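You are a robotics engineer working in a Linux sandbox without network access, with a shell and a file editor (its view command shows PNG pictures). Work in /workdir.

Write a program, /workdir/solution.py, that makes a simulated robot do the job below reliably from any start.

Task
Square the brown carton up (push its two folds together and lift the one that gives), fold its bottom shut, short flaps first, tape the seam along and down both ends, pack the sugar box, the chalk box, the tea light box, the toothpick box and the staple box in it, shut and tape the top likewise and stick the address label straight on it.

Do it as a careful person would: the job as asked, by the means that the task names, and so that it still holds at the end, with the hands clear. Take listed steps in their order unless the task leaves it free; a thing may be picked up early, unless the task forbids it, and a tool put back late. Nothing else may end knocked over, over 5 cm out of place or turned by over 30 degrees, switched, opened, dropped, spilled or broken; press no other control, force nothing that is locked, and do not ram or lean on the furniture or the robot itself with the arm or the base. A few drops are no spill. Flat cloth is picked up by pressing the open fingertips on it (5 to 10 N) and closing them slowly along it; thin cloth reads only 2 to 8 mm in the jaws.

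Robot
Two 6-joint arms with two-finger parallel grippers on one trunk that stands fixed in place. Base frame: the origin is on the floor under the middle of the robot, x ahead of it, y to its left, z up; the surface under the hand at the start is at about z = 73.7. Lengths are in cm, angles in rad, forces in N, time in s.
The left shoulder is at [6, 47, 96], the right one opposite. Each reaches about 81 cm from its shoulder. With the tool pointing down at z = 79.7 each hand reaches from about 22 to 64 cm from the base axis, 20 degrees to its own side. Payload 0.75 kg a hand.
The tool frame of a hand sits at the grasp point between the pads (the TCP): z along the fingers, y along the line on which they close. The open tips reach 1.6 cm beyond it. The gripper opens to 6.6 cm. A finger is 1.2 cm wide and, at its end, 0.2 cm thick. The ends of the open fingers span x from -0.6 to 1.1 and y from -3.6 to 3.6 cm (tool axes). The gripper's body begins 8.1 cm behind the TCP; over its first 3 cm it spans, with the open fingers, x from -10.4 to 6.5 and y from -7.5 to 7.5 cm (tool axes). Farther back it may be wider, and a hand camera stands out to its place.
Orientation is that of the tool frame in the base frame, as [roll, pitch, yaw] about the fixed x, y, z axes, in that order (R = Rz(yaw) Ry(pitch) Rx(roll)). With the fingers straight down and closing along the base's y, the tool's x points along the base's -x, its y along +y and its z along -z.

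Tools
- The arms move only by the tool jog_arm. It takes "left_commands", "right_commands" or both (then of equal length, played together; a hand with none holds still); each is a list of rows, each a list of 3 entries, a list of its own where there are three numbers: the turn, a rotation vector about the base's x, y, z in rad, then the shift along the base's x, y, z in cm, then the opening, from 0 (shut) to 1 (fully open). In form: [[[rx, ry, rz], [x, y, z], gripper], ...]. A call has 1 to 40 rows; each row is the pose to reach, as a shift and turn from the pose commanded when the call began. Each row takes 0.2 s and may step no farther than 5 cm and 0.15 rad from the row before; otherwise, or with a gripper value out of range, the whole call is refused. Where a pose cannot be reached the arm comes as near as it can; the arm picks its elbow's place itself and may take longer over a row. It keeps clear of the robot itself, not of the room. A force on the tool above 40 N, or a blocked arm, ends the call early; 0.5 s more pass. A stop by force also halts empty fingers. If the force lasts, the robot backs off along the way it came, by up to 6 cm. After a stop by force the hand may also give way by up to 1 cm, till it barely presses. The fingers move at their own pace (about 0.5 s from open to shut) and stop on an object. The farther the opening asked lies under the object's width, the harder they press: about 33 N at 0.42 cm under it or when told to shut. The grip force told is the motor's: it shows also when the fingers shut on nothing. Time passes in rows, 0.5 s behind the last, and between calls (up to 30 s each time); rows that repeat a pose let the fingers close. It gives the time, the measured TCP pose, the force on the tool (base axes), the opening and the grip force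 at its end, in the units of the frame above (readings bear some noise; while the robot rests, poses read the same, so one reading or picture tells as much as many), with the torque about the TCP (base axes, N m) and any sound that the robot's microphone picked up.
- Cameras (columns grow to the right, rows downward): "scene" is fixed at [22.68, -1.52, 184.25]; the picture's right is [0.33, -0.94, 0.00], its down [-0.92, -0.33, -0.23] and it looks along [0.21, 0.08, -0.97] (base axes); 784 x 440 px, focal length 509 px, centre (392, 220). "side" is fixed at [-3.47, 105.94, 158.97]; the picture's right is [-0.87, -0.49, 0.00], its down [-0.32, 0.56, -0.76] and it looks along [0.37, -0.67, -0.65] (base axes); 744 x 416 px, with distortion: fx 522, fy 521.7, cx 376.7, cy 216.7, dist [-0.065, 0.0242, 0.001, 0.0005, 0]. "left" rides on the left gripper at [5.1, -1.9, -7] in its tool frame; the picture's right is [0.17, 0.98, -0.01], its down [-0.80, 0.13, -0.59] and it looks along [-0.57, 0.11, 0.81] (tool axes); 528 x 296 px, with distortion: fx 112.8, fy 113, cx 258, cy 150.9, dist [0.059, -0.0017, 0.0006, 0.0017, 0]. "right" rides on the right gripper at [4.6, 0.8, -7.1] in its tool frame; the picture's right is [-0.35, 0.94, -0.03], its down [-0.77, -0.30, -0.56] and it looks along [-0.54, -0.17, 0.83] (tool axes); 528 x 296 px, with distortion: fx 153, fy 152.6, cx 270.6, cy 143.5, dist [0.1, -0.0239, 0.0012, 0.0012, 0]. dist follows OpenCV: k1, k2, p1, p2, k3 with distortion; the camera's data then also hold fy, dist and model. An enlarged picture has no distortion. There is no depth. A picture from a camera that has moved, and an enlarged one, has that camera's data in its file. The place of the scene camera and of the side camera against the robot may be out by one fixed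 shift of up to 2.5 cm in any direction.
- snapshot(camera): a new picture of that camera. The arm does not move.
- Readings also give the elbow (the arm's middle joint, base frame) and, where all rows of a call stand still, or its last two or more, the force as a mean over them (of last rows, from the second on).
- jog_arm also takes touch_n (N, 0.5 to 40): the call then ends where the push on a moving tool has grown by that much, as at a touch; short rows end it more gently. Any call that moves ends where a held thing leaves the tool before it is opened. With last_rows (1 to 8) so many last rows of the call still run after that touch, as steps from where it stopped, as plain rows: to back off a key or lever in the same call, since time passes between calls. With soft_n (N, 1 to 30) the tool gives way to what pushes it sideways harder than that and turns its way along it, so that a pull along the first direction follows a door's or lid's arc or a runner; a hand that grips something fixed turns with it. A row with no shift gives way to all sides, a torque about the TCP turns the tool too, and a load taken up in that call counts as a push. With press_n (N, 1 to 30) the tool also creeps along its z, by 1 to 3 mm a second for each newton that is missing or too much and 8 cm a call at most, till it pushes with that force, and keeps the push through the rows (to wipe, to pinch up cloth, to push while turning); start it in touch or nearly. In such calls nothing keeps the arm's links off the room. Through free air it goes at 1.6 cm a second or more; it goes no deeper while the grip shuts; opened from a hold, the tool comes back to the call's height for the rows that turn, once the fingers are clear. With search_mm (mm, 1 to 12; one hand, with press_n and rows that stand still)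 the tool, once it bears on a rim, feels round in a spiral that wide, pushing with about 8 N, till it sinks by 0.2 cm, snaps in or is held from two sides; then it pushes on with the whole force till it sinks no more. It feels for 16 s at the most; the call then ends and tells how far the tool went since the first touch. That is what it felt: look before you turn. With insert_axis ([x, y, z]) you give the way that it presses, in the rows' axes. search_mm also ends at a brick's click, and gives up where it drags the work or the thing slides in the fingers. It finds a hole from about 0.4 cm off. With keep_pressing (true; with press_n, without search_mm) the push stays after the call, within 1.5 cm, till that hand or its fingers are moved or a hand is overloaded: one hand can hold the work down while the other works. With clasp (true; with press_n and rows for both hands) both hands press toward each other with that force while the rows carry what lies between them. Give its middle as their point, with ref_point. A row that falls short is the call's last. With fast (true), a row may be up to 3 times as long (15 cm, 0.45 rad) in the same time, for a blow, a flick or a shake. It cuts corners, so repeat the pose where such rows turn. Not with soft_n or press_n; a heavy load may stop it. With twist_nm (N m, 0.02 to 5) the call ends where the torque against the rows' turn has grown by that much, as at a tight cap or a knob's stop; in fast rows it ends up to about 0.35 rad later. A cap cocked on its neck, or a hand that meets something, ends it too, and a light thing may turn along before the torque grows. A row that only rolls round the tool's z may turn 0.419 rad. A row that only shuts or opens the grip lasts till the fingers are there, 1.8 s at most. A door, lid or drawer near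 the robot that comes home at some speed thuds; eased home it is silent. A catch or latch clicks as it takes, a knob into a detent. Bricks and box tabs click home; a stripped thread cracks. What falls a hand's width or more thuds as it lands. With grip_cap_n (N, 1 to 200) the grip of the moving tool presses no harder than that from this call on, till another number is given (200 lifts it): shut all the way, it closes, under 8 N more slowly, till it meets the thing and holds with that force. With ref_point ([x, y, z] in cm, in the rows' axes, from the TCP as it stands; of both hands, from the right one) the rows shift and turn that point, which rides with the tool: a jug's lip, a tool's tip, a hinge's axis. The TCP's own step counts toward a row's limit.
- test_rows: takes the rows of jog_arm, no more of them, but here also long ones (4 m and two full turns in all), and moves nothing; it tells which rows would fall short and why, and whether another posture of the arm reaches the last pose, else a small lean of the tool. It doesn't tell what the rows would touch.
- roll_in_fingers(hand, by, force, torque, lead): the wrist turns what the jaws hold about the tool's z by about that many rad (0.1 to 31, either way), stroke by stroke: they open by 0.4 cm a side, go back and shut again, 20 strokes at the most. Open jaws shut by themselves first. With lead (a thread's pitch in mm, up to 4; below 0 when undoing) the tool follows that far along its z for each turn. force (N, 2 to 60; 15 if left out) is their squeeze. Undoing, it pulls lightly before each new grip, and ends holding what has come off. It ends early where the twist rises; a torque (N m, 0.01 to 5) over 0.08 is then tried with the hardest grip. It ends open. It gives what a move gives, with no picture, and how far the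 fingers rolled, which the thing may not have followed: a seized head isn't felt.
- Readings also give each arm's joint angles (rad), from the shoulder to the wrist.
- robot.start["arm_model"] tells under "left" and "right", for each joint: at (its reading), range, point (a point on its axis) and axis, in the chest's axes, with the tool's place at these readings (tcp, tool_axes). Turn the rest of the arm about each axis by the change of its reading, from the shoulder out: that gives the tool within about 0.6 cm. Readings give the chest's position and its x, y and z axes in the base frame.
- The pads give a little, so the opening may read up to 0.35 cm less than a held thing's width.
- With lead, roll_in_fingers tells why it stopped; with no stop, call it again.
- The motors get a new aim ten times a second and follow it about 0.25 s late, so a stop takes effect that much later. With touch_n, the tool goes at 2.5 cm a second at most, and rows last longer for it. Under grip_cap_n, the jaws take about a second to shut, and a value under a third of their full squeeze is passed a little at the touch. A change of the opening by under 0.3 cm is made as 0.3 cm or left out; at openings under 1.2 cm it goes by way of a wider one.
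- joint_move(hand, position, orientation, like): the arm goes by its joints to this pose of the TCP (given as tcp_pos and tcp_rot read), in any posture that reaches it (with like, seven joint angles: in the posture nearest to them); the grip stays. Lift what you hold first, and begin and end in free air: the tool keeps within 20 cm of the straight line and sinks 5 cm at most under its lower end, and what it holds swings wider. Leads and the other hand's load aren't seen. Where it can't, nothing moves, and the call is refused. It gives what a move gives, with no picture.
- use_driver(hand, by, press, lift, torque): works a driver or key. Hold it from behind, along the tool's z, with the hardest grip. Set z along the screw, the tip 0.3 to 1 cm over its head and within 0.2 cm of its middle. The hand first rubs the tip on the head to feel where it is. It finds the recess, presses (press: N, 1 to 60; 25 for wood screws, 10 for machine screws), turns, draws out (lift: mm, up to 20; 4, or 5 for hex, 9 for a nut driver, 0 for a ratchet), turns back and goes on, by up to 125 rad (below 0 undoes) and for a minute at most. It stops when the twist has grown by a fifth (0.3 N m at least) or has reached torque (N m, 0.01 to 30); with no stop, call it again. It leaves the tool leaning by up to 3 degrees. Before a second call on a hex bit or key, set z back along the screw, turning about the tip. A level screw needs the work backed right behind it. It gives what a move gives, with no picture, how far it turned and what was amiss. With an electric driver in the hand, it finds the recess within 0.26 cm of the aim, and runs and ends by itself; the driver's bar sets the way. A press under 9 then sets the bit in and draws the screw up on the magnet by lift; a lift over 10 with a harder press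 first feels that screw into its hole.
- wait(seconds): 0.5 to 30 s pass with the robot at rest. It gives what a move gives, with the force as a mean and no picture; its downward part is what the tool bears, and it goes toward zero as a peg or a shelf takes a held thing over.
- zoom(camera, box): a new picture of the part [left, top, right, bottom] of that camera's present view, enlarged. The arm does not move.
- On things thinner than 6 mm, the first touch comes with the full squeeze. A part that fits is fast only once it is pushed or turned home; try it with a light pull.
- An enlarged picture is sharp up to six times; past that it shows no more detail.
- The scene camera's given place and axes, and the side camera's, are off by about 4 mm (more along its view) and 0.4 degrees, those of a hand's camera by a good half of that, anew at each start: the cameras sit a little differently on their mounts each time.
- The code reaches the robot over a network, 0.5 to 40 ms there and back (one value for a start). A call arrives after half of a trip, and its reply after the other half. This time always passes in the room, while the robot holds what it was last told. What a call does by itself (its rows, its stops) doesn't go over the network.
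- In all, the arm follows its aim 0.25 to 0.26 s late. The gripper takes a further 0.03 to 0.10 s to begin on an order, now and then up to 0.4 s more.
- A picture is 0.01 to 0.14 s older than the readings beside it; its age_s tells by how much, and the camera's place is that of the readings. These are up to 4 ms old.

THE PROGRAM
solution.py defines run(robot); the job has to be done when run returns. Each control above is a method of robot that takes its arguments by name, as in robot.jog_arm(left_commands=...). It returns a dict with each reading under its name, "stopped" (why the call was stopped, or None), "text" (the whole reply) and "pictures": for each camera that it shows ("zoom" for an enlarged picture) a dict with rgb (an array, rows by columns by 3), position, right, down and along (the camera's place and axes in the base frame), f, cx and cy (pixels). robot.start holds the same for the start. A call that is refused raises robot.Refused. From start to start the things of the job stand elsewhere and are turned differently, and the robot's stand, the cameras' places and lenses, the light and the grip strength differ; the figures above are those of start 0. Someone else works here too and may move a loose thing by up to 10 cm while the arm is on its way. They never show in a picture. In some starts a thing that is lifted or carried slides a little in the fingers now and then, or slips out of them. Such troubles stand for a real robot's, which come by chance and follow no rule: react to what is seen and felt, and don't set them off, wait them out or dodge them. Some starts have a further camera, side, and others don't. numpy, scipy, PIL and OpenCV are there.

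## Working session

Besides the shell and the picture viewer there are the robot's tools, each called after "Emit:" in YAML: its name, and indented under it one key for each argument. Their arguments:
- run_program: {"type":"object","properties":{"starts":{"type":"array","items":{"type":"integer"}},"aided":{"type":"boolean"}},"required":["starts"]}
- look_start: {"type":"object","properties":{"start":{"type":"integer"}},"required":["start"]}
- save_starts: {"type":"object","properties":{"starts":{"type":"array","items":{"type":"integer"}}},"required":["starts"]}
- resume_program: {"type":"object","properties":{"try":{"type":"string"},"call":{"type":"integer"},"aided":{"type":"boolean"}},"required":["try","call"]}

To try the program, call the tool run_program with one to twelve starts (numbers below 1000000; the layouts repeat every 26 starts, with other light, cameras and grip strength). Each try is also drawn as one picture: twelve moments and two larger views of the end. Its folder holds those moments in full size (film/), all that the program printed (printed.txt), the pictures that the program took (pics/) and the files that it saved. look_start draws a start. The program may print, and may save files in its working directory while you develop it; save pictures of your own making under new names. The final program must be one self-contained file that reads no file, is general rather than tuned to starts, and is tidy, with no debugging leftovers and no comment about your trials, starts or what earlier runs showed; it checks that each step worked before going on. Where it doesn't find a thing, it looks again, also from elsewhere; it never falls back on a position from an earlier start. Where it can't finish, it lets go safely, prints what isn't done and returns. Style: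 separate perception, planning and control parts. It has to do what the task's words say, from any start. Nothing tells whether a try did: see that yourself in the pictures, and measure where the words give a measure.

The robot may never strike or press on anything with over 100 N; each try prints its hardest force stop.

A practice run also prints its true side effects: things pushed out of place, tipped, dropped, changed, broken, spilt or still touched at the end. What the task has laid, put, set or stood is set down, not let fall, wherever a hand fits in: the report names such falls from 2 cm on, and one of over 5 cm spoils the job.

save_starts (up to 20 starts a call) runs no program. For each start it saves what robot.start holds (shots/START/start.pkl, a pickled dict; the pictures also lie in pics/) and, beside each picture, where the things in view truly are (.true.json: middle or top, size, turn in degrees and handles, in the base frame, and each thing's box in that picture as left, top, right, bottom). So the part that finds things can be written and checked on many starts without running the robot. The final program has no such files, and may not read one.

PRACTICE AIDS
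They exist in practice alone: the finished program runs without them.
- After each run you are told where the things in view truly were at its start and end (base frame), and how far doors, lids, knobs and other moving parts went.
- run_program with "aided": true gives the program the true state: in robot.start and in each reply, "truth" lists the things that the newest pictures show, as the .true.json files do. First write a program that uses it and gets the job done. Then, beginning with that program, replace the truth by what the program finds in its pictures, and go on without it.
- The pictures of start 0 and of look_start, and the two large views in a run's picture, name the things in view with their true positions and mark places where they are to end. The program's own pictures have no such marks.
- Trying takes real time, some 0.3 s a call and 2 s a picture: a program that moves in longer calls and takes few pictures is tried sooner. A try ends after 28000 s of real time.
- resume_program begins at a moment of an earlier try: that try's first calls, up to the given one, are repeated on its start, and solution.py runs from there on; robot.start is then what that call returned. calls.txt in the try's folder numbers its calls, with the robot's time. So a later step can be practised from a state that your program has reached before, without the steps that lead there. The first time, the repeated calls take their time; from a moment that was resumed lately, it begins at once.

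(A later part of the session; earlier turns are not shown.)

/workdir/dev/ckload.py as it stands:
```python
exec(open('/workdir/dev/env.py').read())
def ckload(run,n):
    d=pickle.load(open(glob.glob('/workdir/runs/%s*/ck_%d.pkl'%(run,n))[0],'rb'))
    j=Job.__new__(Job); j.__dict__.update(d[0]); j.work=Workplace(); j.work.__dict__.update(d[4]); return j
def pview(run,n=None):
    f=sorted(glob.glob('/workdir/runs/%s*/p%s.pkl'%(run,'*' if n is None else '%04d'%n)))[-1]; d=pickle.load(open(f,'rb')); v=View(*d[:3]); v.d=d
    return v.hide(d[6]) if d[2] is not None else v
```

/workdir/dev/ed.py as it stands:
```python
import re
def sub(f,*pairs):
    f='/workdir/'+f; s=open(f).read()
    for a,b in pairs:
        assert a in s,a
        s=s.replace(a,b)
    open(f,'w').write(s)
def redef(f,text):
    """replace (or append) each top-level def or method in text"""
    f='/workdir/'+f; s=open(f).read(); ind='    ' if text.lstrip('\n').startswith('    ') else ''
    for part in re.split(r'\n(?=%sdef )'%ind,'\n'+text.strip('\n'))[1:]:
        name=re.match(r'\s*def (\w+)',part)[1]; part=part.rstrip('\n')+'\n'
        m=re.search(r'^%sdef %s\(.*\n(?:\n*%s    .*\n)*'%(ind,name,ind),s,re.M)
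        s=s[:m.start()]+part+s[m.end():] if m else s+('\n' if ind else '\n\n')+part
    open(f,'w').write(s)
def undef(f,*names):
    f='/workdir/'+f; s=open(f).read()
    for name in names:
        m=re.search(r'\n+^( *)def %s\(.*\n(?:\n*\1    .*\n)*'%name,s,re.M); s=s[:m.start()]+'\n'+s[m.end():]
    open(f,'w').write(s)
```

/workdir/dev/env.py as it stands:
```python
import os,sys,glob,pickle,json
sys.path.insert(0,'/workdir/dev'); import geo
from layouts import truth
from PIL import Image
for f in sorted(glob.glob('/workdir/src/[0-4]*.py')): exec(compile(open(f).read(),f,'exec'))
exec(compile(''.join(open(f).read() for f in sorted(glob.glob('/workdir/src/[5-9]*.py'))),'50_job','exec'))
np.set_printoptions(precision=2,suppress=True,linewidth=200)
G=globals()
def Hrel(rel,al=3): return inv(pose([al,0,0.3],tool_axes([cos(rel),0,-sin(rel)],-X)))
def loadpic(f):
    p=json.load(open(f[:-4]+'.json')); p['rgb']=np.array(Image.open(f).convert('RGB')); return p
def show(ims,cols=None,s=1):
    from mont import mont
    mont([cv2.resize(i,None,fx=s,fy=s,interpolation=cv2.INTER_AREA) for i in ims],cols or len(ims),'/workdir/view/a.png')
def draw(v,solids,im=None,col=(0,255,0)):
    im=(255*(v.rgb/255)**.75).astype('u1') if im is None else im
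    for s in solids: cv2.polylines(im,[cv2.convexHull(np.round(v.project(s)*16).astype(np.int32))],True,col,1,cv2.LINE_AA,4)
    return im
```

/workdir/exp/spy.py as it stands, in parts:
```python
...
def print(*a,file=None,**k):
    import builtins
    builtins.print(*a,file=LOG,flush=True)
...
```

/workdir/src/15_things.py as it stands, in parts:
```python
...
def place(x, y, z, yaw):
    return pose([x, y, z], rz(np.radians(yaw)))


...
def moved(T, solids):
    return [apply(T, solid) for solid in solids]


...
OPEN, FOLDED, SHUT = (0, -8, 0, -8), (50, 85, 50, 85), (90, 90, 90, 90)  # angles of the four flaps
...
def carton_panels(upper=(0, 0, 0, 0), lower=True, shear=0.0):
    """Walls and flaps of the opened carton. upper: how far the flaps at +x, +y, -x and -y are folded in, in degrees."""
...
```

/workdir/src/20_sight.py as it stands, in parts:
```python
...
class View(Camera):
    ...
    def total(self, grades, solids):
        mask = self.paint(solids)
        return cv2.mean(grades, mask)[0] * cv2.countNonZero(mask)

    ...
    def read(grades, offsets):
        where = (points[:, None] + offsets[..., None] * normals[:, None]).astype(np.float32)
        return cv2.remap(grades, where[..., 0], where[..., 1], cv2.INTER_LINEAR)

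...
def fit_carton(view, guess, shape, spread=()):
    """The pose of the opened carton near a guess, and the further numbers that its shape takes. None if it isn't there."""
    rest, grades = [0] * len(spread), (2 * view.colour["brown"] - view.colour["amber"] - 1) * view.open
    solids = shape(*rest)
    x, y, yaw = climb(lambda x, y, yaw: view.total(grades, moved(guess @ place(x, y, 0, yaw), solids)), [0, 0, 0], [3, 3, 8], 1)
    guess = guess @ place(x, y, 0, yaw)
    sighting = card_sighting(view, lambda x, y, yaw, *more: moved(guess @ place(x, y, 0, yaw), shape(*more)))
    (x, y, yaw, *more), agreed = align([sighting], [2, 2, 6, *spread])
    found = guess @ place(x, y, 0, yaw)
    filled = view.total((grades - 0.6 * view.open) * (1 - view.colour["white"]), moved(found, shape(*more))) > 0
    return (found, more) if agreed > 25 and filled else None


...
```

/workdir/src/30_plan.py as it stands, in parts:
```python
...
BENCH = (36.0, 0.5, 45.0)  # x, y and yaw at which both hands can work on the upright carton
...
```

View /workdir/view/a.png

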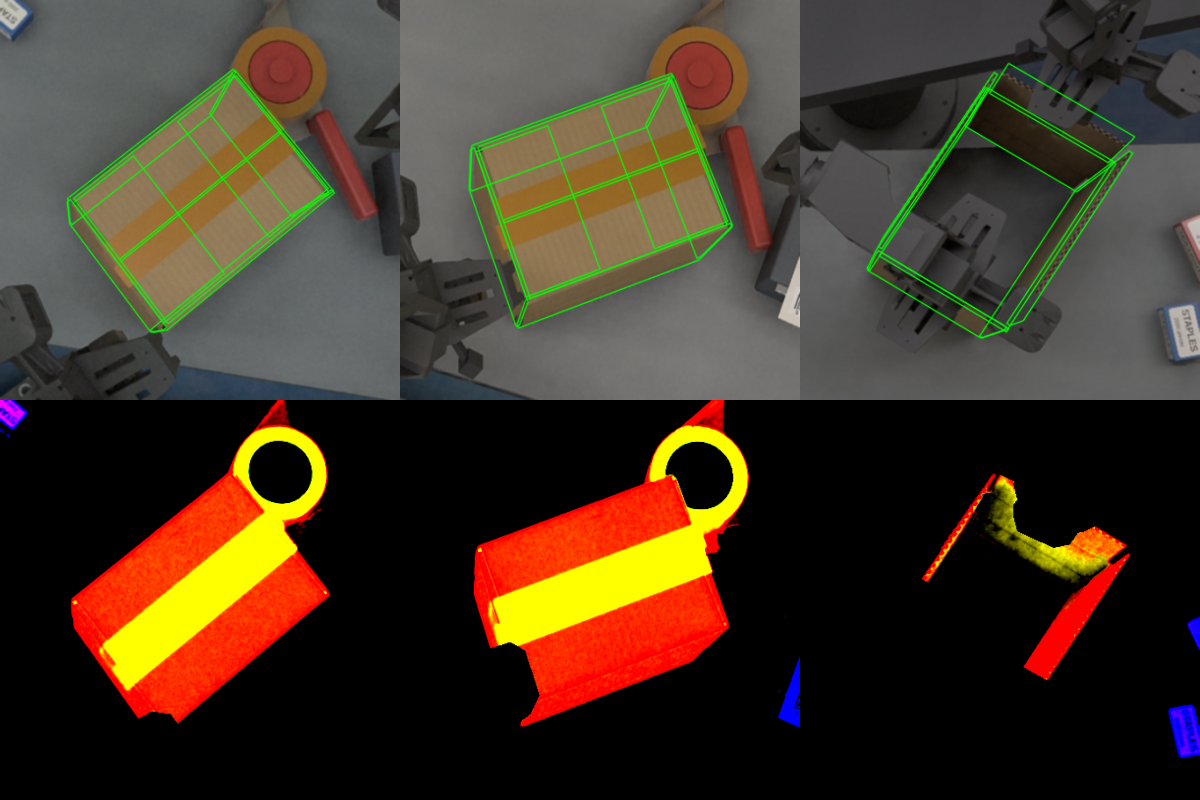

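```bash
cd /workdir && python3 - <<'E'
exec(open('dev/ed.py').read())
sub('src/20_sight.py',('''    filled = view.total((grades - 0.6 * view.open) * (1 - view.colour["white"]), moved(found, shape(*more))) > 0
''','''    filled = view.total((view.colour["brown"] - 4 * view.colour["table"] * (1 - view.colour["brown"])) * view.open, moved(found, shape(*more))) > 0
'''))
E
cat > /tmp/a.py <<'E'
exec(open('/workdir/dev/ckload.py').read())
_al=align
def align(*a,**k):
    r=_al(*a,**k); print('  agreed',r[1],r[0]); return r
for run,ck,ps,fl in (('109_start10',249,(251,260),SHUT),('109_start19',277,(279,290),SHUT),('109_start21',181,(193,195,202,204),OPEN)):
  for p in ps:
    j=ckload(run,ck); v=pview(run,p)
    if fl==OPEN: j.carton=place(*BENCH[:2],j.work.table+j.foot,BENCH[2])
    sh=lambda shear, *more: carton_panels(np.add(fl, more), True, shear)
    r=fit_carton(v,j.carton,sh,[4]+[25]*4)
    s=moved(j.carton,sh(0,0,0,0,0))
    print(run,p,r is not None, v.total(v.colour['brown']*v.open,s), v.total(v.colour['table']*(1-v.colour['brown'])*v.open,s))
E
python3 /tmp/a.py; cat src/40_arms.py
```

```text
  agreed 97.0 [-0.03 -0.02  0.58 -3.14  0.    0.    0.    0.  ]
109_start10 251 True 42766.76177413366 625.0212370153022
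  agreed 123.0 [ 0.03 -0.08 -0.28 -2.15  0.    0.    0.    0.  ]
109_start10 260 True 43390.992470920086 652.929841320205
  agreed 101.0 [-0.01  0.13  0.19 -3.53  0.    0.    0.    0.  ]
109_start19 279 True 48390.86698758055 973.0419231806881
  agreed 103.5 [ 0.02  0.03  0.72 -3.49  0.    0.    0.    0.  ]
109_start19 290 True 47846.64413156331 916.130282267084
  agreed 26.0 [ 0.83 -0.14  0.06 -0.07  6.12  0.   -5.33  0.  ]
109_start21 193 True 7891.986907922663 358.32154636880296
  agreed 25.0 [ 0.63 -0.    0.11 -0.    4.72  0.   -3.85  0.  ]
109_start21 195 False 5897.359218346071 292.11484007727995
  agreed 157.0 [-0.06  0.51  0.04 -3.37 -0.52 12.66  0.66 -0.26]
109_start21 202 True 18549.580709794296 599.9003977763314
  agreed 166.5 [-0.06  0.6   0.2  -3.21 -0.45 12.79  0.78 -0.96]
109_start21 204 True 14015.690654207137 514.6943588973227


class FellShort(Halt):
    """An arm could not take a commanded pose."""


class Arms:
    """Moves the hands to absolute poses, allowing for the errors, sag, friction and softness of the joints."""

    def __init__(self, robot):
        self.robot, self.reading = robot, robot.start
        self.aim, self.sent, self.drag, self.push = {}, {}, {}, {}
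        self.base, self.zero, self.mount = both(lambda _: pose()), both(lambda _: np.zeros(6)), both(lambda _: pose())
        self.trim, self.gap = both(lambda _: np.zeros(6)), both(lambda _: FULL_OPENING)
        self.burden, self.contact = both(lambda _: (0.0, TIP)), both(lambda _: TIP)
        for hand in HANDS:
            self.restart(hand)

    def restart(self, hand):
        """Commands the pose that the hand has, so that rows count from a known pose again."""
        self.sent[hand] = T = raised(self.as_read(hand), 0.5)
        try:
            self.call("joint_move", hand=hand, position=T[:3, 3].tolist(), like=list(self.reading[hand + "_joint angles"]),
                      orientation=Rotation.from_matrix(T[:3, :3]).as_euler("xyz").tolist())
        except Halt:
            self.sent[hand] = self.as_read(hand)
        self.aim[hand] = self.pose(hand)
        self.drag[hand], self.trim[hand], self.push[hand] = np.zeros(6), np.zeros(6), np.zeros(3)

    def call(self, control, **arguments):
        try:
            self.reading = getattr(self.robot, control)(**arguments)
        except self.robot.Refused as refusal:
            raise Halt(f"the robot refused a move ({refusal})") from refusal
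        if self.reading["stopped"]:
            raise Halt(self.reading["stopped"].split(";")[0])
        if "out of reach" in self.reading["text"]:
            raise FellShort("an arm fell short of its pose")

    def as_read(self, hand):
        return pose(self.reading[hand + "_tcp_pos"], Rotation.from_euler("xyz", self.reading[hand + "_tcp_rot"]).as_matrix())

    def joints(self, hand):
        return np.delete(self.reading[hand + "_joint angles"], 2) * MIRROR[hand] + self.zero[hand]

    def pose(self, hand):
        return self.base[hand] @ forward(hand, self.joints(hand))[0]

    def solve(self, hand, T, near):
        """The joint angles for a pose, or for the nearest one if it is a little too far."""
        own = inv(self.base[hand]) @ T
        span = apply(own, -HAND_LENGTH * Z) - SHOULDER[hand]
        q = inverse(hand, pose(-np.clip(np.linalg.norm(span) - 60.2, 0, 2) * unit(span)) @ own, near)
        if q is None:
            raise Halt(f"the {hand} hand cannot reach {T[:3, 3].round()}")
        return q

    def tip(self, hand):
        return apply(self.pose(hand), TIP)

    def opening(self, hand):
        return self.reading[hand + "_opening"]

    def force(self, hand):
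        return np.array(self.reading[hand + "_force"])

    def overshoot(self, hand):
        """How far the hand's point of contact is from where it is aimed."""
        return apply(self.pose(hand), self.contact[hand]) - apply(self.aim[hand], self.contact[hand])

    def strongest_push(self, hand, direction):
        """The force at which the soft first joint gives so far that the robot would take the arm to be blocked."""
        lever = np.cross(Z, self.tip(hand) - SHOULDER[hand])
        return 660 * JOINT_STIFFNESS[0] / (np.linalg.norm(lever) * abs(lever @ direction) + 1)

    def heard(self):
        return "".join(line for line in self.reading["text"].splitlines() if line.startswith("heard"))

    def camera_correction(self, hand):
        return self.pose(hand) @ self.mount[hand] @ inv(self.as_read(hand))

    def solids(self):
        return [apply(self.base[hand], solid) for hand in HANDS for solid in arm_solids(hand, self.joints(hand), self.opening(hand))]

    def commands(self, hand, path, pushes):
        """The poses to command so that the hand follows a path and pushes with the given forces."""
        poses, before = [], self.solve(hand, self.aim[hand], self.joints(hand))
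        for T, push in zip(path, pushes):
            q = self.solve(hand, T, before)
            own, extra = joint_torques(hand, q, push, self.contact[hand], self.burden[hand])
            band = JOINT_DRAG + JOINT_DRAG_UNDER_LOAD * np.abs(own + extra)
            self.drag[hand] = np.clip(self.drag[hand] + 2 * (q - before), -band, band)
            sent = q - self.zero[hand] + JOINT_SAG * own + extra / JOINT_STIFFNESS + self.drag[hand] + self.trim[hand]
            sent[4] = np.copysign(max(abs(sent[4]), 0.025), sent[4])  # a wrist that is quite straight has no definite roll
            poses.append(off_platform(forward(hand, sent)[0], round(max(self.gap[hand], self.opening(hand))), self.contact[hand]))
            before = q
        return poses

    def follow(self, **routes):
        """Moves each of the arms through a list of postures."""
        rows = max(map(len, routes.values()))
        for hand in routes:
            self.trim[hand] = np.zeros(6)
        self.play({hand: ([self.base[hand] @ forward(hand, route[min(row, len(route) - 1)])[0] for row in range(rows)],
                          [0 * Z] * rows) for hand, route in routes.items()}, {})

    def move(self, left=None, right=None, gap=None, push=None, speed=15.0, turn=32.0, hold=0, **options):
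        """Moves the hands together through a pose or a list of poses each.

        gap gives new finger openings in cm, push the forces that the fingertips build up on the way, both by hand.
        """
        gap, push = gap or {}, push or {}
        goals = {hand: [T] if isinstance(T, np.ndarray) else list(T) for hand, T in zip(HANDS, (left, right)) if T is not None}
        legs = max(map(len, goals.values()), default=1)
        for hand in (*gap, *push):
            goals.setdefault(hand, [self.aim[hand]] * legs)
        self.gap.update(gap)
        ramp = max([np.linalg.norm(push[hand] - self.push[hand]) / 3 for hand in push], default=0) / legs
        paths = {hand: [self.aim[hand]] for hand in goals}
        for leg in range(legs):
            ends = {hand: (paths[hand][-1], goals[hand][leg]) for hand in goals}
            rows = int(np.ceil(max(1, ramp, *(travel_time(A, B, speed, turn) / 0.2 - 1e-6 for A, B in ends.values()))))
            for hand, (A, B) in ends.items():
                paths[hand] += [blend(A, B, (row + 1) / rows) for row in range(rows)]
        plans = {}
        for hand, path in paths.items():
            pushes = list(np.linspace(self.push[hand], push.get(hand, self.push[hand]), len(path)))
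            plans[hand] = (path[1:] + path[-1:] * hold, pushes[1:] + pushes[-1:] * hold)
        self.play(plans, options)

    def play(self, plans, options):
        """Sends each hand's path and pushes in as few calls as may be."""
        rows = [{hand: self.sent[hand] for hand in plans}]
        for poses in zip(*(self.commands(hand, *plan) for hand, plan in plans.items())):
            ends = {hand: (rows[-1][hand], T) for hand, T in zip(plans, poses)}
            parts = int(max(travel_time(A, B, 4.8, 8.3) for A, B in ends.values())) + 1
            rows += [{hand: blend(A, B, (part + 1) / parts) for hand, (A, B) in ends.items()} for part in range(parts)]
        for hand, (path, pushes) in plans.items():
            self.aim[hand], self.sent[hand], self.push[hand] = path[-1], rows[-1][hand], pushes[-1]
        try:
            for done in range(0, len(rows) - 1, 40):
                origin, *batch = rows[done:done + 41]
                self.call("jog_arm", **options, **{
                    hand + "_commands": [[rotvec(row[hand] @ inv(origin[hand])).tolist(), (row[hand] - origin[hand])[:3, 3].tolist(),
                                          float(np.clip(self.gap[hand] / FULL_OPENING, 0, 1))] for row in batch] for hand in plans})
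        except Halt:
            for hand in plans:
                self.restart(hand)
            raise

    def go(self, hand, goal=None, gap=None, push=None, **options):
        """move for one hand."""
        self.move(**{hand: self.aim[hand] if goal is None else goal}, gap=None if gap is None else {hand: gap},
                  push=None if push is None else {hand: np.asarray(push, float)}, **options)

    def shift(self, hand, by, **options):
        self.go(hand, pose(by) @ self.aim[hand], **options)

    def bear(self, hand, force, deepest=2.5):
        """Lowers a hand till it bears on something with a force. False if it finds nothing so near."""
        while deepest > 0 and self.force(hand)[2] < force - 1:
            step = np.clip(0.05 * (force - self.force(hand)[2]), 0.15, 0.35)
            self.shift(hand, -step * Z)
            deepest -= step
        return deepest > 0

    def draw_in(self, hand):
        """Bends the elbow of an arm that is stretched too far to lift its burden."""
        route = [self.joints(hand)]
        while shoulder_torque(hand, route[-1], self.burden[hand]) > LIFTING_TORQUE:
            route.append(route[-1] + [0, 0, 0.03, 0, 0, 0])
        if route[1:]:
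            self.follow(**{hand: route})

    def settle(self, *hands, within=0.2, tries=3):
        """Corrects the commands of hands in free air till they read what is aimed at."""
        for _ in range(tries):
            off = [hand for hand in hands if np.linalg.norm(self.tip(hand) - apply(self.aim[hand], TIP)) > within]
            if not off:
                return
            for hand in off:
                q = self.joints(hand)
                self.trim[hand] = self.trim[hand] + 0.8 * (self.solve(hand, self.aim[hand], q) - q)
            self.move(**{hand: self.aim[hand] for hand in off})
```

```bash
cd /workdir && cat src/52_job_tape.py src/32_plan_tape.py; cat dev/g.sh dev/s.sh
```

```text
    def holds_gun(self):
        return 1.6 < self.arms.opening("right") < 2.6

    def hold_gun(self, grip):
        """Notes the tool's pose in the frame of the gun that it holds."""
        self.gun_hold = grip
        self.arms.burden["right"], self.arms.contact["right"] = gun_burden(grip), apply(inv(grip), ROLLER)

    def hover_over_gun(self):
        """Brings the right hand over the gun's handle. Returns the path that lifts the gun, or None if the gun is no longer there."""
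        arms, work = self.arms, self.work
        self.look_over_table()
        work.gun = self.seek("tape gun", lambda view: find_gun(view, work.table))
        path = gun_lift(work, work.gun)
        check(path, "the tape gun is out of reach")
        arms.gap["right"] = GUN_GAP
        self.travel(right=[backed(path[0], 8), *path])
        arms.settle("right")
        seen = fit_lying_gun(self.sight.from_hand("right"), work.gun)
        return path if seen is not None and apart(seen, work.gun) < 2 else None

    def lift_gun(self):
        arms = self.arms
        path = first(filter(None, (self.hover_over_gun() for _ in range(4))), "the tape gun is not where it was seen")
        arms.go("right", path[0], speed=6)
        arms.go("right", gap=0, hold=4, grip_cap_n=15)
        check(self.holds_gun(), "the tape gun's handle was missed")
        self.work.gun, self.gun_seat = None, TAPING_HOLD
        self.hold_gun(TAPING_HOLD)
        arms.go("right", path[1:], speed=8)

    def take_gun(self):
        """Lifts the tape gun and lets it swing in the fingers till it hangs across them."""
        self.lift_gun()
        self.travel(right=[aloft(25, 20)])
        self.travel(right=[aloft(25, 90), aloft(25, 140)])
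        self.arms.go("right", aloft(25, 137), hold=3)
        self.arms.go("right", hold=2, grip_cap_n=200)

    def held_gun(self):
        return self.arms.pose("right") @ inv(self.gun_hold)

    def roller(self):
        return apply(inv(self.carton) @ self.held_gun(), ROLLER)

    def see_held_gun(self):
        """Finds how the gun sits in the fingers now."""
        check(self.holds_gun(), "the tape gun has slipped out")
        hold = fit_held_gun(self.sight.look(moved(self.held_gun(), GUN_BLOCKS)), self.arms.pose("right"), self.gun_seat)
        if hold is not None:
            self.hold_gun(hold)

    def taping(self, *points):
        return [self.carton @ gun @ self.gun_hold for gun in rolled(*points)]

    def roll(self, *points, push=0 * Z, speed=8):
        """Moves the gun through the points. True if tape was heard to come off the roll."""
        self.arms.go("right", self.taping(*points), push=self.carton[:3, :3] @ push, speed=speed, turn=20)
        return "rip" in self.arms.heard()

    def roll_along(self, start, end):
        self.roll((start, ON_LID + 0.8, 10, 0), speed=3)
        self.stick([(y, ON_LID, 10, 0) for y in np.linspace(start, end, 4)], -Z, 8)

    def tape_first_half(self):
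        """Holds the long flaps shut and tapes up the first end and along to the middle of the seam."""
        arms, carton, leg = self.arms, self.carton, first_leg(self.work, self.carton, self.gun_hold, 1.0)
        check(leg, "the tape gun has no room at the carton's first end")
        above = (-17, 14, -35, leg[0][3])
        arms.gap["left"] = FULL_OPENING
        self.travel(left=[seam_hold(carton, 10), seam_hold(carton, 0)], right=self.taping(above, leg[0]))
        arms.go("left", seam_hold(carton, 2), push=-8 * Z, speed=6)
        arms.go("left", seam_hold(carton, -0.4), push=-18 * Z, speed=3)
        self.roll(above, np.add(leg[0], [-2.5, 3, 0, 0]))
        self.see_carton(SHUT)
        self.see_held_gun()
        self.gun_seat = pose(self.gun_hold[:3, 3], TAPING_HOLD[:3, :3])
        self.roll(np.add(leg[0], [-1.5, 0.3, 0, 0]))
        self.stick(leg, Y, 5)
        self.roll(np.add(leg[-1], [-0.8, -0.5, 0, 0]), speed=3)
        self.roll(np.add(leg[-1], [-0.8, 0, 0, 0]), (-ON_WALL - 0.5, 7, -30, 0), (-10, ON_LID + 1.2, 10, 0))
        self.see_held_gun()
        self.roll_along(-9.8, -0.5)

    def tape_second_half(self):
        """Brings the carton to where the gun reaches its second end, tapes on and down that end, and tears the tape off."""
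        arms, middle, leg = self.arms, self.roller()[1] + 1, None
        self.roll((middle - 1, ON_LID + 1.8, 10, 0))
        arms.go("left", seam_hold(self.carton, 1.5), push=0 * Z, speed=6)
        arms.go("left", pose(8 * self.carton[:3, 1]) @ seam_hold(self.carton, 12))
        self.travel(left=[self.carton @ wall_push(7, 14), self.carton @ wall_push(0), lid_hold(self.carton, 0)])
        for _ in range(3):
            if leg is None:
                goal = finishing_place(self.work, self.carton, self.gun_hold)
                check(goal is not None, "there is no place where the tape gun reaches the carton's second end")
                self.push_carton(goal)
                leg = last_leg(self.work, self.carton, self.gun_hold, 0.8, HOLDING_TORQUE)
        check(leg, "the carton could not be pushed into the tape gun's reach")
        self.press_lid(5.8)
        self.roll_along(middle, 9.8)
        arms.go("left", lid_hold(self.carton, 2), push=0 * Z, speed=6)
        arms.shift("left", self.carton[:3, :3] @ [3, -4, 1])
        self.roll(*leg[:3])
        self.press_lid(2)
        self.see_held_gun()
        self.roll(leg[2])
        self.stick(np.linspace(*leg[3:], 3), -Y, 5)
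        self.roll(np.add(leg[-1], [1, 0, 0, 0]), speed=4)
        arms.go("left", lid_hold(self.carton, 2, 2), push=0 * Z, speed=6)
        arms.go("left", lid_hold(self.carton, 20, 12))
        self.park("left")
        arms.go("right", tearing_off(arms.aim["right"], self.carton), speed=8)
        arms.draw_in("right")

    def stick(self, points, inward, force):
        """Feeds the roller in till it bears and the tape takes, and rolls it through the points."""
        def pressed(point):
            return np.add(point, [*(deeper * inward[1:]), 0, 0])

        arms, way, deeper, taken = self.arms, self.carton[:3, :3] @ inward, -0.7, False
        while deeper < 3:
            taken |= self.roll(pressed(points[0]), push=force * inward, speed=3) or arms.force("right") @ way < -9
            slack = arms.overshoot("right") @ way
            if slack < (0.3 if taken else -1.2):
                break
            deeper += max(0.35, slack)
        deeper, silent = deeper + 0.25, 0
        for stretch in zip(points, points[1:]):
            silent += not self.roll(*map(pressed, stretch), push=1.1 * force * inward, speed=2.5)
            deeper += np.clip(arms.overshoot("right") @ way, 0, 0.7)
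        check(silent < 2, "the tape did not stick")

    def press_lid(self, aside):
        self.arms.go("left", [lid_hold(self.carton, up, aside) for up in (3, 0)], push=0 * Z, speed=8)
        self.arms.go("left", push=-18 * Z)
        self.arms.bear("left", 14)

    def lay_gun(self, spot):
        """Lays the gun that hangs from the fingers on the table."""
        arms, path = self.arms, gun_lift(self.work, spot)[::-1]
        self.hold_gun(gun_grip(25))
        self.travel(right=path, load=gun_load(self.gun_hold))
        arms.go("right", path[1], speed=8)
        arms.burden["right"], arms.contact["right"] = (0.0, TIP), TIP
        arms.go("right", raised(path[2], 0.4), speed=6)
        arms.go("right", gap=GUN_GAP, hold=3)
        arms.go("right", backed(path[2], 8))
        self.work.gun, self.gun_hold = spot, None

    def put_gun(self, room=()):
        self.travel(right=[aloft(25, 90)])
        self.travel(right=[aloft(25, 20)])
        self.lay_gun(gun_spot(self.work, self.gun_home, room))

    def lay_down(self):
        """Lifts the carton between the fingertips, off its middle, so that it swings over, and lays it on a long wall."""
        arms, ground, goal = self.arms, raised(self.carton, -self.foot), pose([42, 0, self.work.table])

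        def pivots(*steps):
            return both(lambda hand: [pivoting(hand, blend(ground, goal, share), x, z, out) for share, x, z, out in steps])

        def clasp(share):
            return both(lambda hand: -3.5 * SIDE[hand] * blend(ground, goal, share)[:3, 1])

        arms.gap.update(both(lambda _: 0.0))
        self.travel(**pivots((0, -5, 24, 3), (0, -5, 11, 0), (1, 0, 13, 0)))
        self.see_carton(SHUT)
        ground = raised(self.carton, -self.foot)
        arms.move(**pivots((0, -5, 24, 3), (0, -5, 11, 2.5)))
        arms.settle(*HANDS)
        arms.move(**pivots((0, -5, 11, -0.4)), push=clasp(0), speed=3, hold=1)
        arms.move(**pivots((0, -4, 14, -0.4), (0, -2, 17, -0.4), (0, -2, 19, -0.4)), speed=4, hold=3)
        for share in (0.5, 1):
            arms.move(**pivots(*((s, 2 * s - 2, 19, -0.4) for s in (share - 0.25, share))), push=clasp(share), speed=6)
        arms.move(**pivots((1, 0, 12.9, -0.4)), speed=4, hold=1)
        arms.move(**pivots((1, 0, 12.9, 3)), push=both(lambda _: 0 * Z), speed=4)
        arms.move(**pivots((1, 0, 22, 4)))
        self.see_tube(goal @ pose(1.65 * X), False)
        self.foot = LID + BOARD / 2

    def see_tube(self, guess, bottom_open=True):
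        """Finds the carton that lies on a long wall, and checks that it is square."""
        def tube(shear):
            return moved(raised(lying(pose()), HALF_WIDTH * (cos(shear) - 1)), carton_panels(lower=bottom_open, shear=shear))

        self.work.carton = moved(guess, tube(0))
        self.park()
        found = self.find_carton(guess, tube, [10])
        check(found and abs(found[1][0]) < 20, "the carton does not lie square")
        self.tube = found[0]

    def push_carton(self, goal):
        """Pushes the carton by its end wall, with the gun going along over it."""
        arms, shift = self.arms, goal @ inv(self.carton)
        arms.gap["left"] = FULL_OPENING
        self.travel(left=[self.carton @ wall_push(3, 12), self.carton @ wall_push(0), goal @ wall_push(0), lid_hold(goal, 0)])
        arms.go("left", [self.carton @ wall_push(1.5), self.carton @ wall_push(0)], speed=8)
        arms.move(**both(lambda hand: shift @ arms.aim[hand]), push={"left": -2 * goal[:3, 1]}, speed=4)
        arms.go("left", goal @ wall_push(1.5), push=0 * Z)
        arms.go("left", goal @ wall_push(3, 12), gap=0)
        self.carton = goal
        self.see_carton(SHUT)

    def tape_seam(self):
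        self.see_carton(FOLDED)
        start = first(starting_places(self.work, self.carton), "there is no place where the carton can be taped")
        if start is not self.carton:
            self.slide_carton(start, FOLDED)
        self.take_gun()
        self.tape_first_half()
        self.tape_second_half()


GUN_GRIP, GUN_GAP, GUN_WEIGHT, GUN_BALANCE = np.array([4.3, 0.0, -0.4]), 4.8, 3.0, np.array([12.0, 1.0, 0.0])
TAPING_HOLD = pose([5.2, 0, 0], tool_axes([cos(100), 0, -sin(100)], -X))
ON_WALL, ON_LID = HALF_LENGTH + BOARD + ROLLER_RADIUS, LID + ROLLER_RADIUS


def gun_grip(angle, yaw=0, aside=0.0):
    """The tool's pose in the gun's frame, with the fingers at an angle to the way from the handle to the roller."""
    return pose(GUN_GRIP + aside * Y, rot(X, -8 * aside) @ rot(Z, yaw) @ tool_axes([cos(angle), 0, -sin(angle)], -X))


def gun_lift(work, gun):
    """The right hand's path from the handle of the lying gun up to where the gun hangs free; None if it is out of reach."""
    def path(aside, angle, yaw):
        return [gun @ gun_grip(angle, yaw, aside), *(raised(gun @ pose(2 * aside * Y) @ gun_grip(60, yaw), up) for up in (12, 26))]

    paths = [path(*how) for how in product((0, 0.9, -0.9), (80, 60), (0, 6, -6, 12, -12))]
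    paths = [path for path in paths if reachable("right", path, (GUN_WEIGHT / 2, TIP)) and handy("right", path[0])]
    return max(paths, key=lambda path: min(0.6, clearance(path[:1], GUN_GAP, work.solids("gun", "table"))), default=None)


def aloft(bearing, pitch):
    """The right hand high over the table, pitched up from pointing down toward its bracket's bearing."""
    return pose([42, -32, 106 + pitch / 9], rot(Z, bearing) @ rot(Y, -pitch) @ DOWN)


def rolling(y, z, lean, skew=0):
    """The gun in the carton's frame, its roller over the seam and its handle leaning toward +y."""
    return at([0, y, z], rot(Y, skew) @ rot(X, -lean) @ np.column_stack([-Z, -Y, -X]), ROLLER)


def rolled(*points):
    """Poses of the gun, in fine steps, through points that each give y, z, lean and skew."""
    steps = [np.linspace(a, b, int(abs(b[2] - a[2]) / 9) + 2)[1:] for a, b in zip(points, points[1:])]
    return [rolling(*point) for point in np.vstack([points[:1], *steps])]


def first_leg(work, carton, hold, room):
    """Points up the end wall at which the tape begins, with the gun as square to it as may be; None if the hand lacks the room."""
    for lean, skew in product((-80, -66, -61), (0, 7, 14)):
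        leg = [(-ON_WALL, 2.5 + up, max(-80, lean - 2.5 * up), skew) for up in (0, 1.8, 3.5)]
        guns = [carton @ pose(-back * Y) @ rolling(*point) for point in leg for back in (0, 1.8)]
        if apply(guns[0], GUN_ROLL)[:, 2].min() > work.table + 0.7 and reachable("right", [gun @ hold for gun in guns], gun_burden(hold)) \
                and clearance([gun @ hold for gun in guns], 2.0, work.solids("carton", "table", "gun"), gun_load(hold)) > room:
            return leg
    return None


def seam_hold(carton, up):
    """The open left hand with a fingertip on each long flap, near the seam's end."""
    def held(yaw, up):
        return carton @ at([0, 7.5, LID + up], rot(Z, yaw) @ tool_axes([0, -1, -1], -Z), [-0.6, 0, 1.6])

    return held(max((-22, -26, -30, -14, -6), key=lambda yaw: min(0.06, best_margin("left", [held(yaw, z) for z in (12, 5, 0)]))), up)


def wall_push(out, up=0.0):
    """The open left hand with its fingertips at the end wall."""
    return at([0, HALF_LENGTH + BOARD + out, up + 1.5], tool_axes([0, -sin(28), -cos(28)], Z), [-0.6, 0, 1.6])


def lid_hold(carton, up, aside=5.8):
    """The shut left hand on the far long flap, leaning away from the seam and, the farther off the carton is, toward its shoulder."""
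    slant = np.interp(np.linalg.norm((carton[:3, 3] - SHOULDER["left"])[:2]), [69, 75], [34, 48])
    return carton @ at([aside, 1 + aside, LID + up], rot(Y, 23 + slant / 2) @ tool_axes([0, -sin(slant), -cos(slant)], Z), [1.1, 0, 1.6])


def gun_burden(hold):
    return GUN_WEIGHT, apply(inv(hold), GUN_BALANCE)


def gun_load(hold):
    return [apply(inv(hold), lattice(GUN_BLOCKS, 3))]


def gun_spot(work, home, room=()):
    """The free place nearest to its home where the gun can be laid and taken again."""
    points, blocks = lattice(GUN_BLOCKS, 2.5), work.solids("gun", "table")
    options = sorted(product(range(-24, 19, 2), range(-36, 7, 2), range(-60, 61, 12)), key=lambda how: np.hypot(*how[:2]) + abs(how[2]) / 8)
    for x, y, turn in options:
        spot = pose([x, y, 0]) @ home @ GUN_MIDDLE @ place(0, 0, 0, turn) @ inv(GUN_MIDDLE)
        if distance(apply(spot, points), blocks) > 0.8 and distance(apply(spot, points), work.carton + list(room)) > 1.5 \
                and work.bears(moved(spot, [GUN_ROLL, GUN_ROLLER])):
            path = gun_lift(work, spot)
            if path and clearance(path, GUN_GAP, blocks) > 0.5:
                return spot
    raise Halt("there is no free place for the tape gun")


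def tearing_off(tool, carton):
    """The right hand's way up from the carton's second end and back over it, on which the outstretched arm need not rise."""
    wrist = apply(tool, -HAND_LENGTH * Z)
    path = [pose(wrist, rot(carton[:3, 1], -angle)) @ pose(-wrist) @ tool for angle in range(8, 41, 8)]
    return path + [swung("right", path[-1], -by * carton[:3, 1]) for by in (5, 10, 15)]


def last_leg(work, carton, hold, room, torque):
    """Points from over the seam's end round the edge and down the end wall; None if the hand lacks the room or the strength."""
    for skew, lean in product((4, 8, 12, 16), (96, 91, 86)):
        leg = [(11, ON_LID + 1.2, 14, 0), (13.6, 7.2, 60, skew), (ON_WALL + 1, 5, lean, skew), (ON_WALL, 5, lean, skew), (ON_WALL, 1.8, lean, skew)]
        path = [carton @ rolling(*point) @ hold for point in [(-1, ON_LID, 10, 0), *leg]]
        if clearance([raised(path[-1], -0.6)], 2.0, work.solids("carton", "gun"), gun_load(hold)) > room and reachable("right", path, gun_burden(hold), torque=torque):
            return leg
    return None


def finishing_place(work, carton, hold):
    """The nearest place to which the carton can be pushed so that the gun reaches down its second end; None if there is none."""
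    body, others = lattice([block(8, 11, LID)], 3), work.solids("carton", "table", "gun")
    goals = [carton @ pose(rot(Z, curve * far / 2) @ (-far * Y), rot(Z, curve * far)) for curve in (0, -0.3, 0.3, -0.6) for far in range(2, 25)]
    goals = [goal for goal in goals if distance(apply(goal, body), others) > 1.2 and clearance([lid_hold(goal, 0)], 0.0, others) > 1
             and reachable("left", [lid_hold(goal, 3), lid_hold(goal, -2, 2)])]
    return next((goal for torque, goal in product((10.2, 10.5, 10.8), goals) if last_leg(work, goal, hold, 1.5, torque)), None)


def starting_places(work, carton):
    """Places for the carton, the nearest first, at which the tape can be begun and from which it can be finished."""
    places = [place(x, y, carton[2, 3], yaw) for x, y, yaw in product((36, 38), (0.5, 3, 5.5, 8), (45, 40, 35, 52, 59))]
    for T in [carton] + sorted(places, key=lambda T: apart(T, carton)):
        if first_leg(work, T, TAPING_HOLD, 1.5 if T is carton else 2.5) and finishing_place(work, T, TAPING_HOLD) is not None:
            yield T
#!/bin/bash
# g.sh [-a] [from [to]] : logs of the last run(s), -a with the calls
cd /workdir; n=${R:-$(ls runs | tail -1 | cut -c1-3)}; a=0; [ "$1" = -a ] && { a=1; shift; }
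for d in runs/$n*; do echo $d; awk -v a=$a -v f=${1:-0} -v t=${2:-99999} '/^#/{n=substr($1,2)+0; if(!a) next} n>=f&&n<=t' $d/log.txt | sed -E 's/\[ +/[/g; s/ +\]/]/g; s/\. / /g; s/\.\]/]/g; s/  +/ /g' | cut -c1-${W:-230}; done
#!/bin/bash
# s.sh : compact log
W=${W:-175} /workdir/dev/g.sh "$@" | sed 's/heard: //' | tr '\n' ';' | sed -E 's/\|( (bb|fb|lb|rb)(90|89|91)| lw8[5-9]| lw9[0-4])*/|/g; s/; ![0-9]+ rip//g; s/; ![0-9]+ snap/S/g; s/CK //g; s/<run_path>.//g; s/[(]\x27([a-z_<>]+)\x27, [0-9]+[)],?/\1/g; s/ t=[0-9]+//g; s/;runs/\nruns/g'; echo
```

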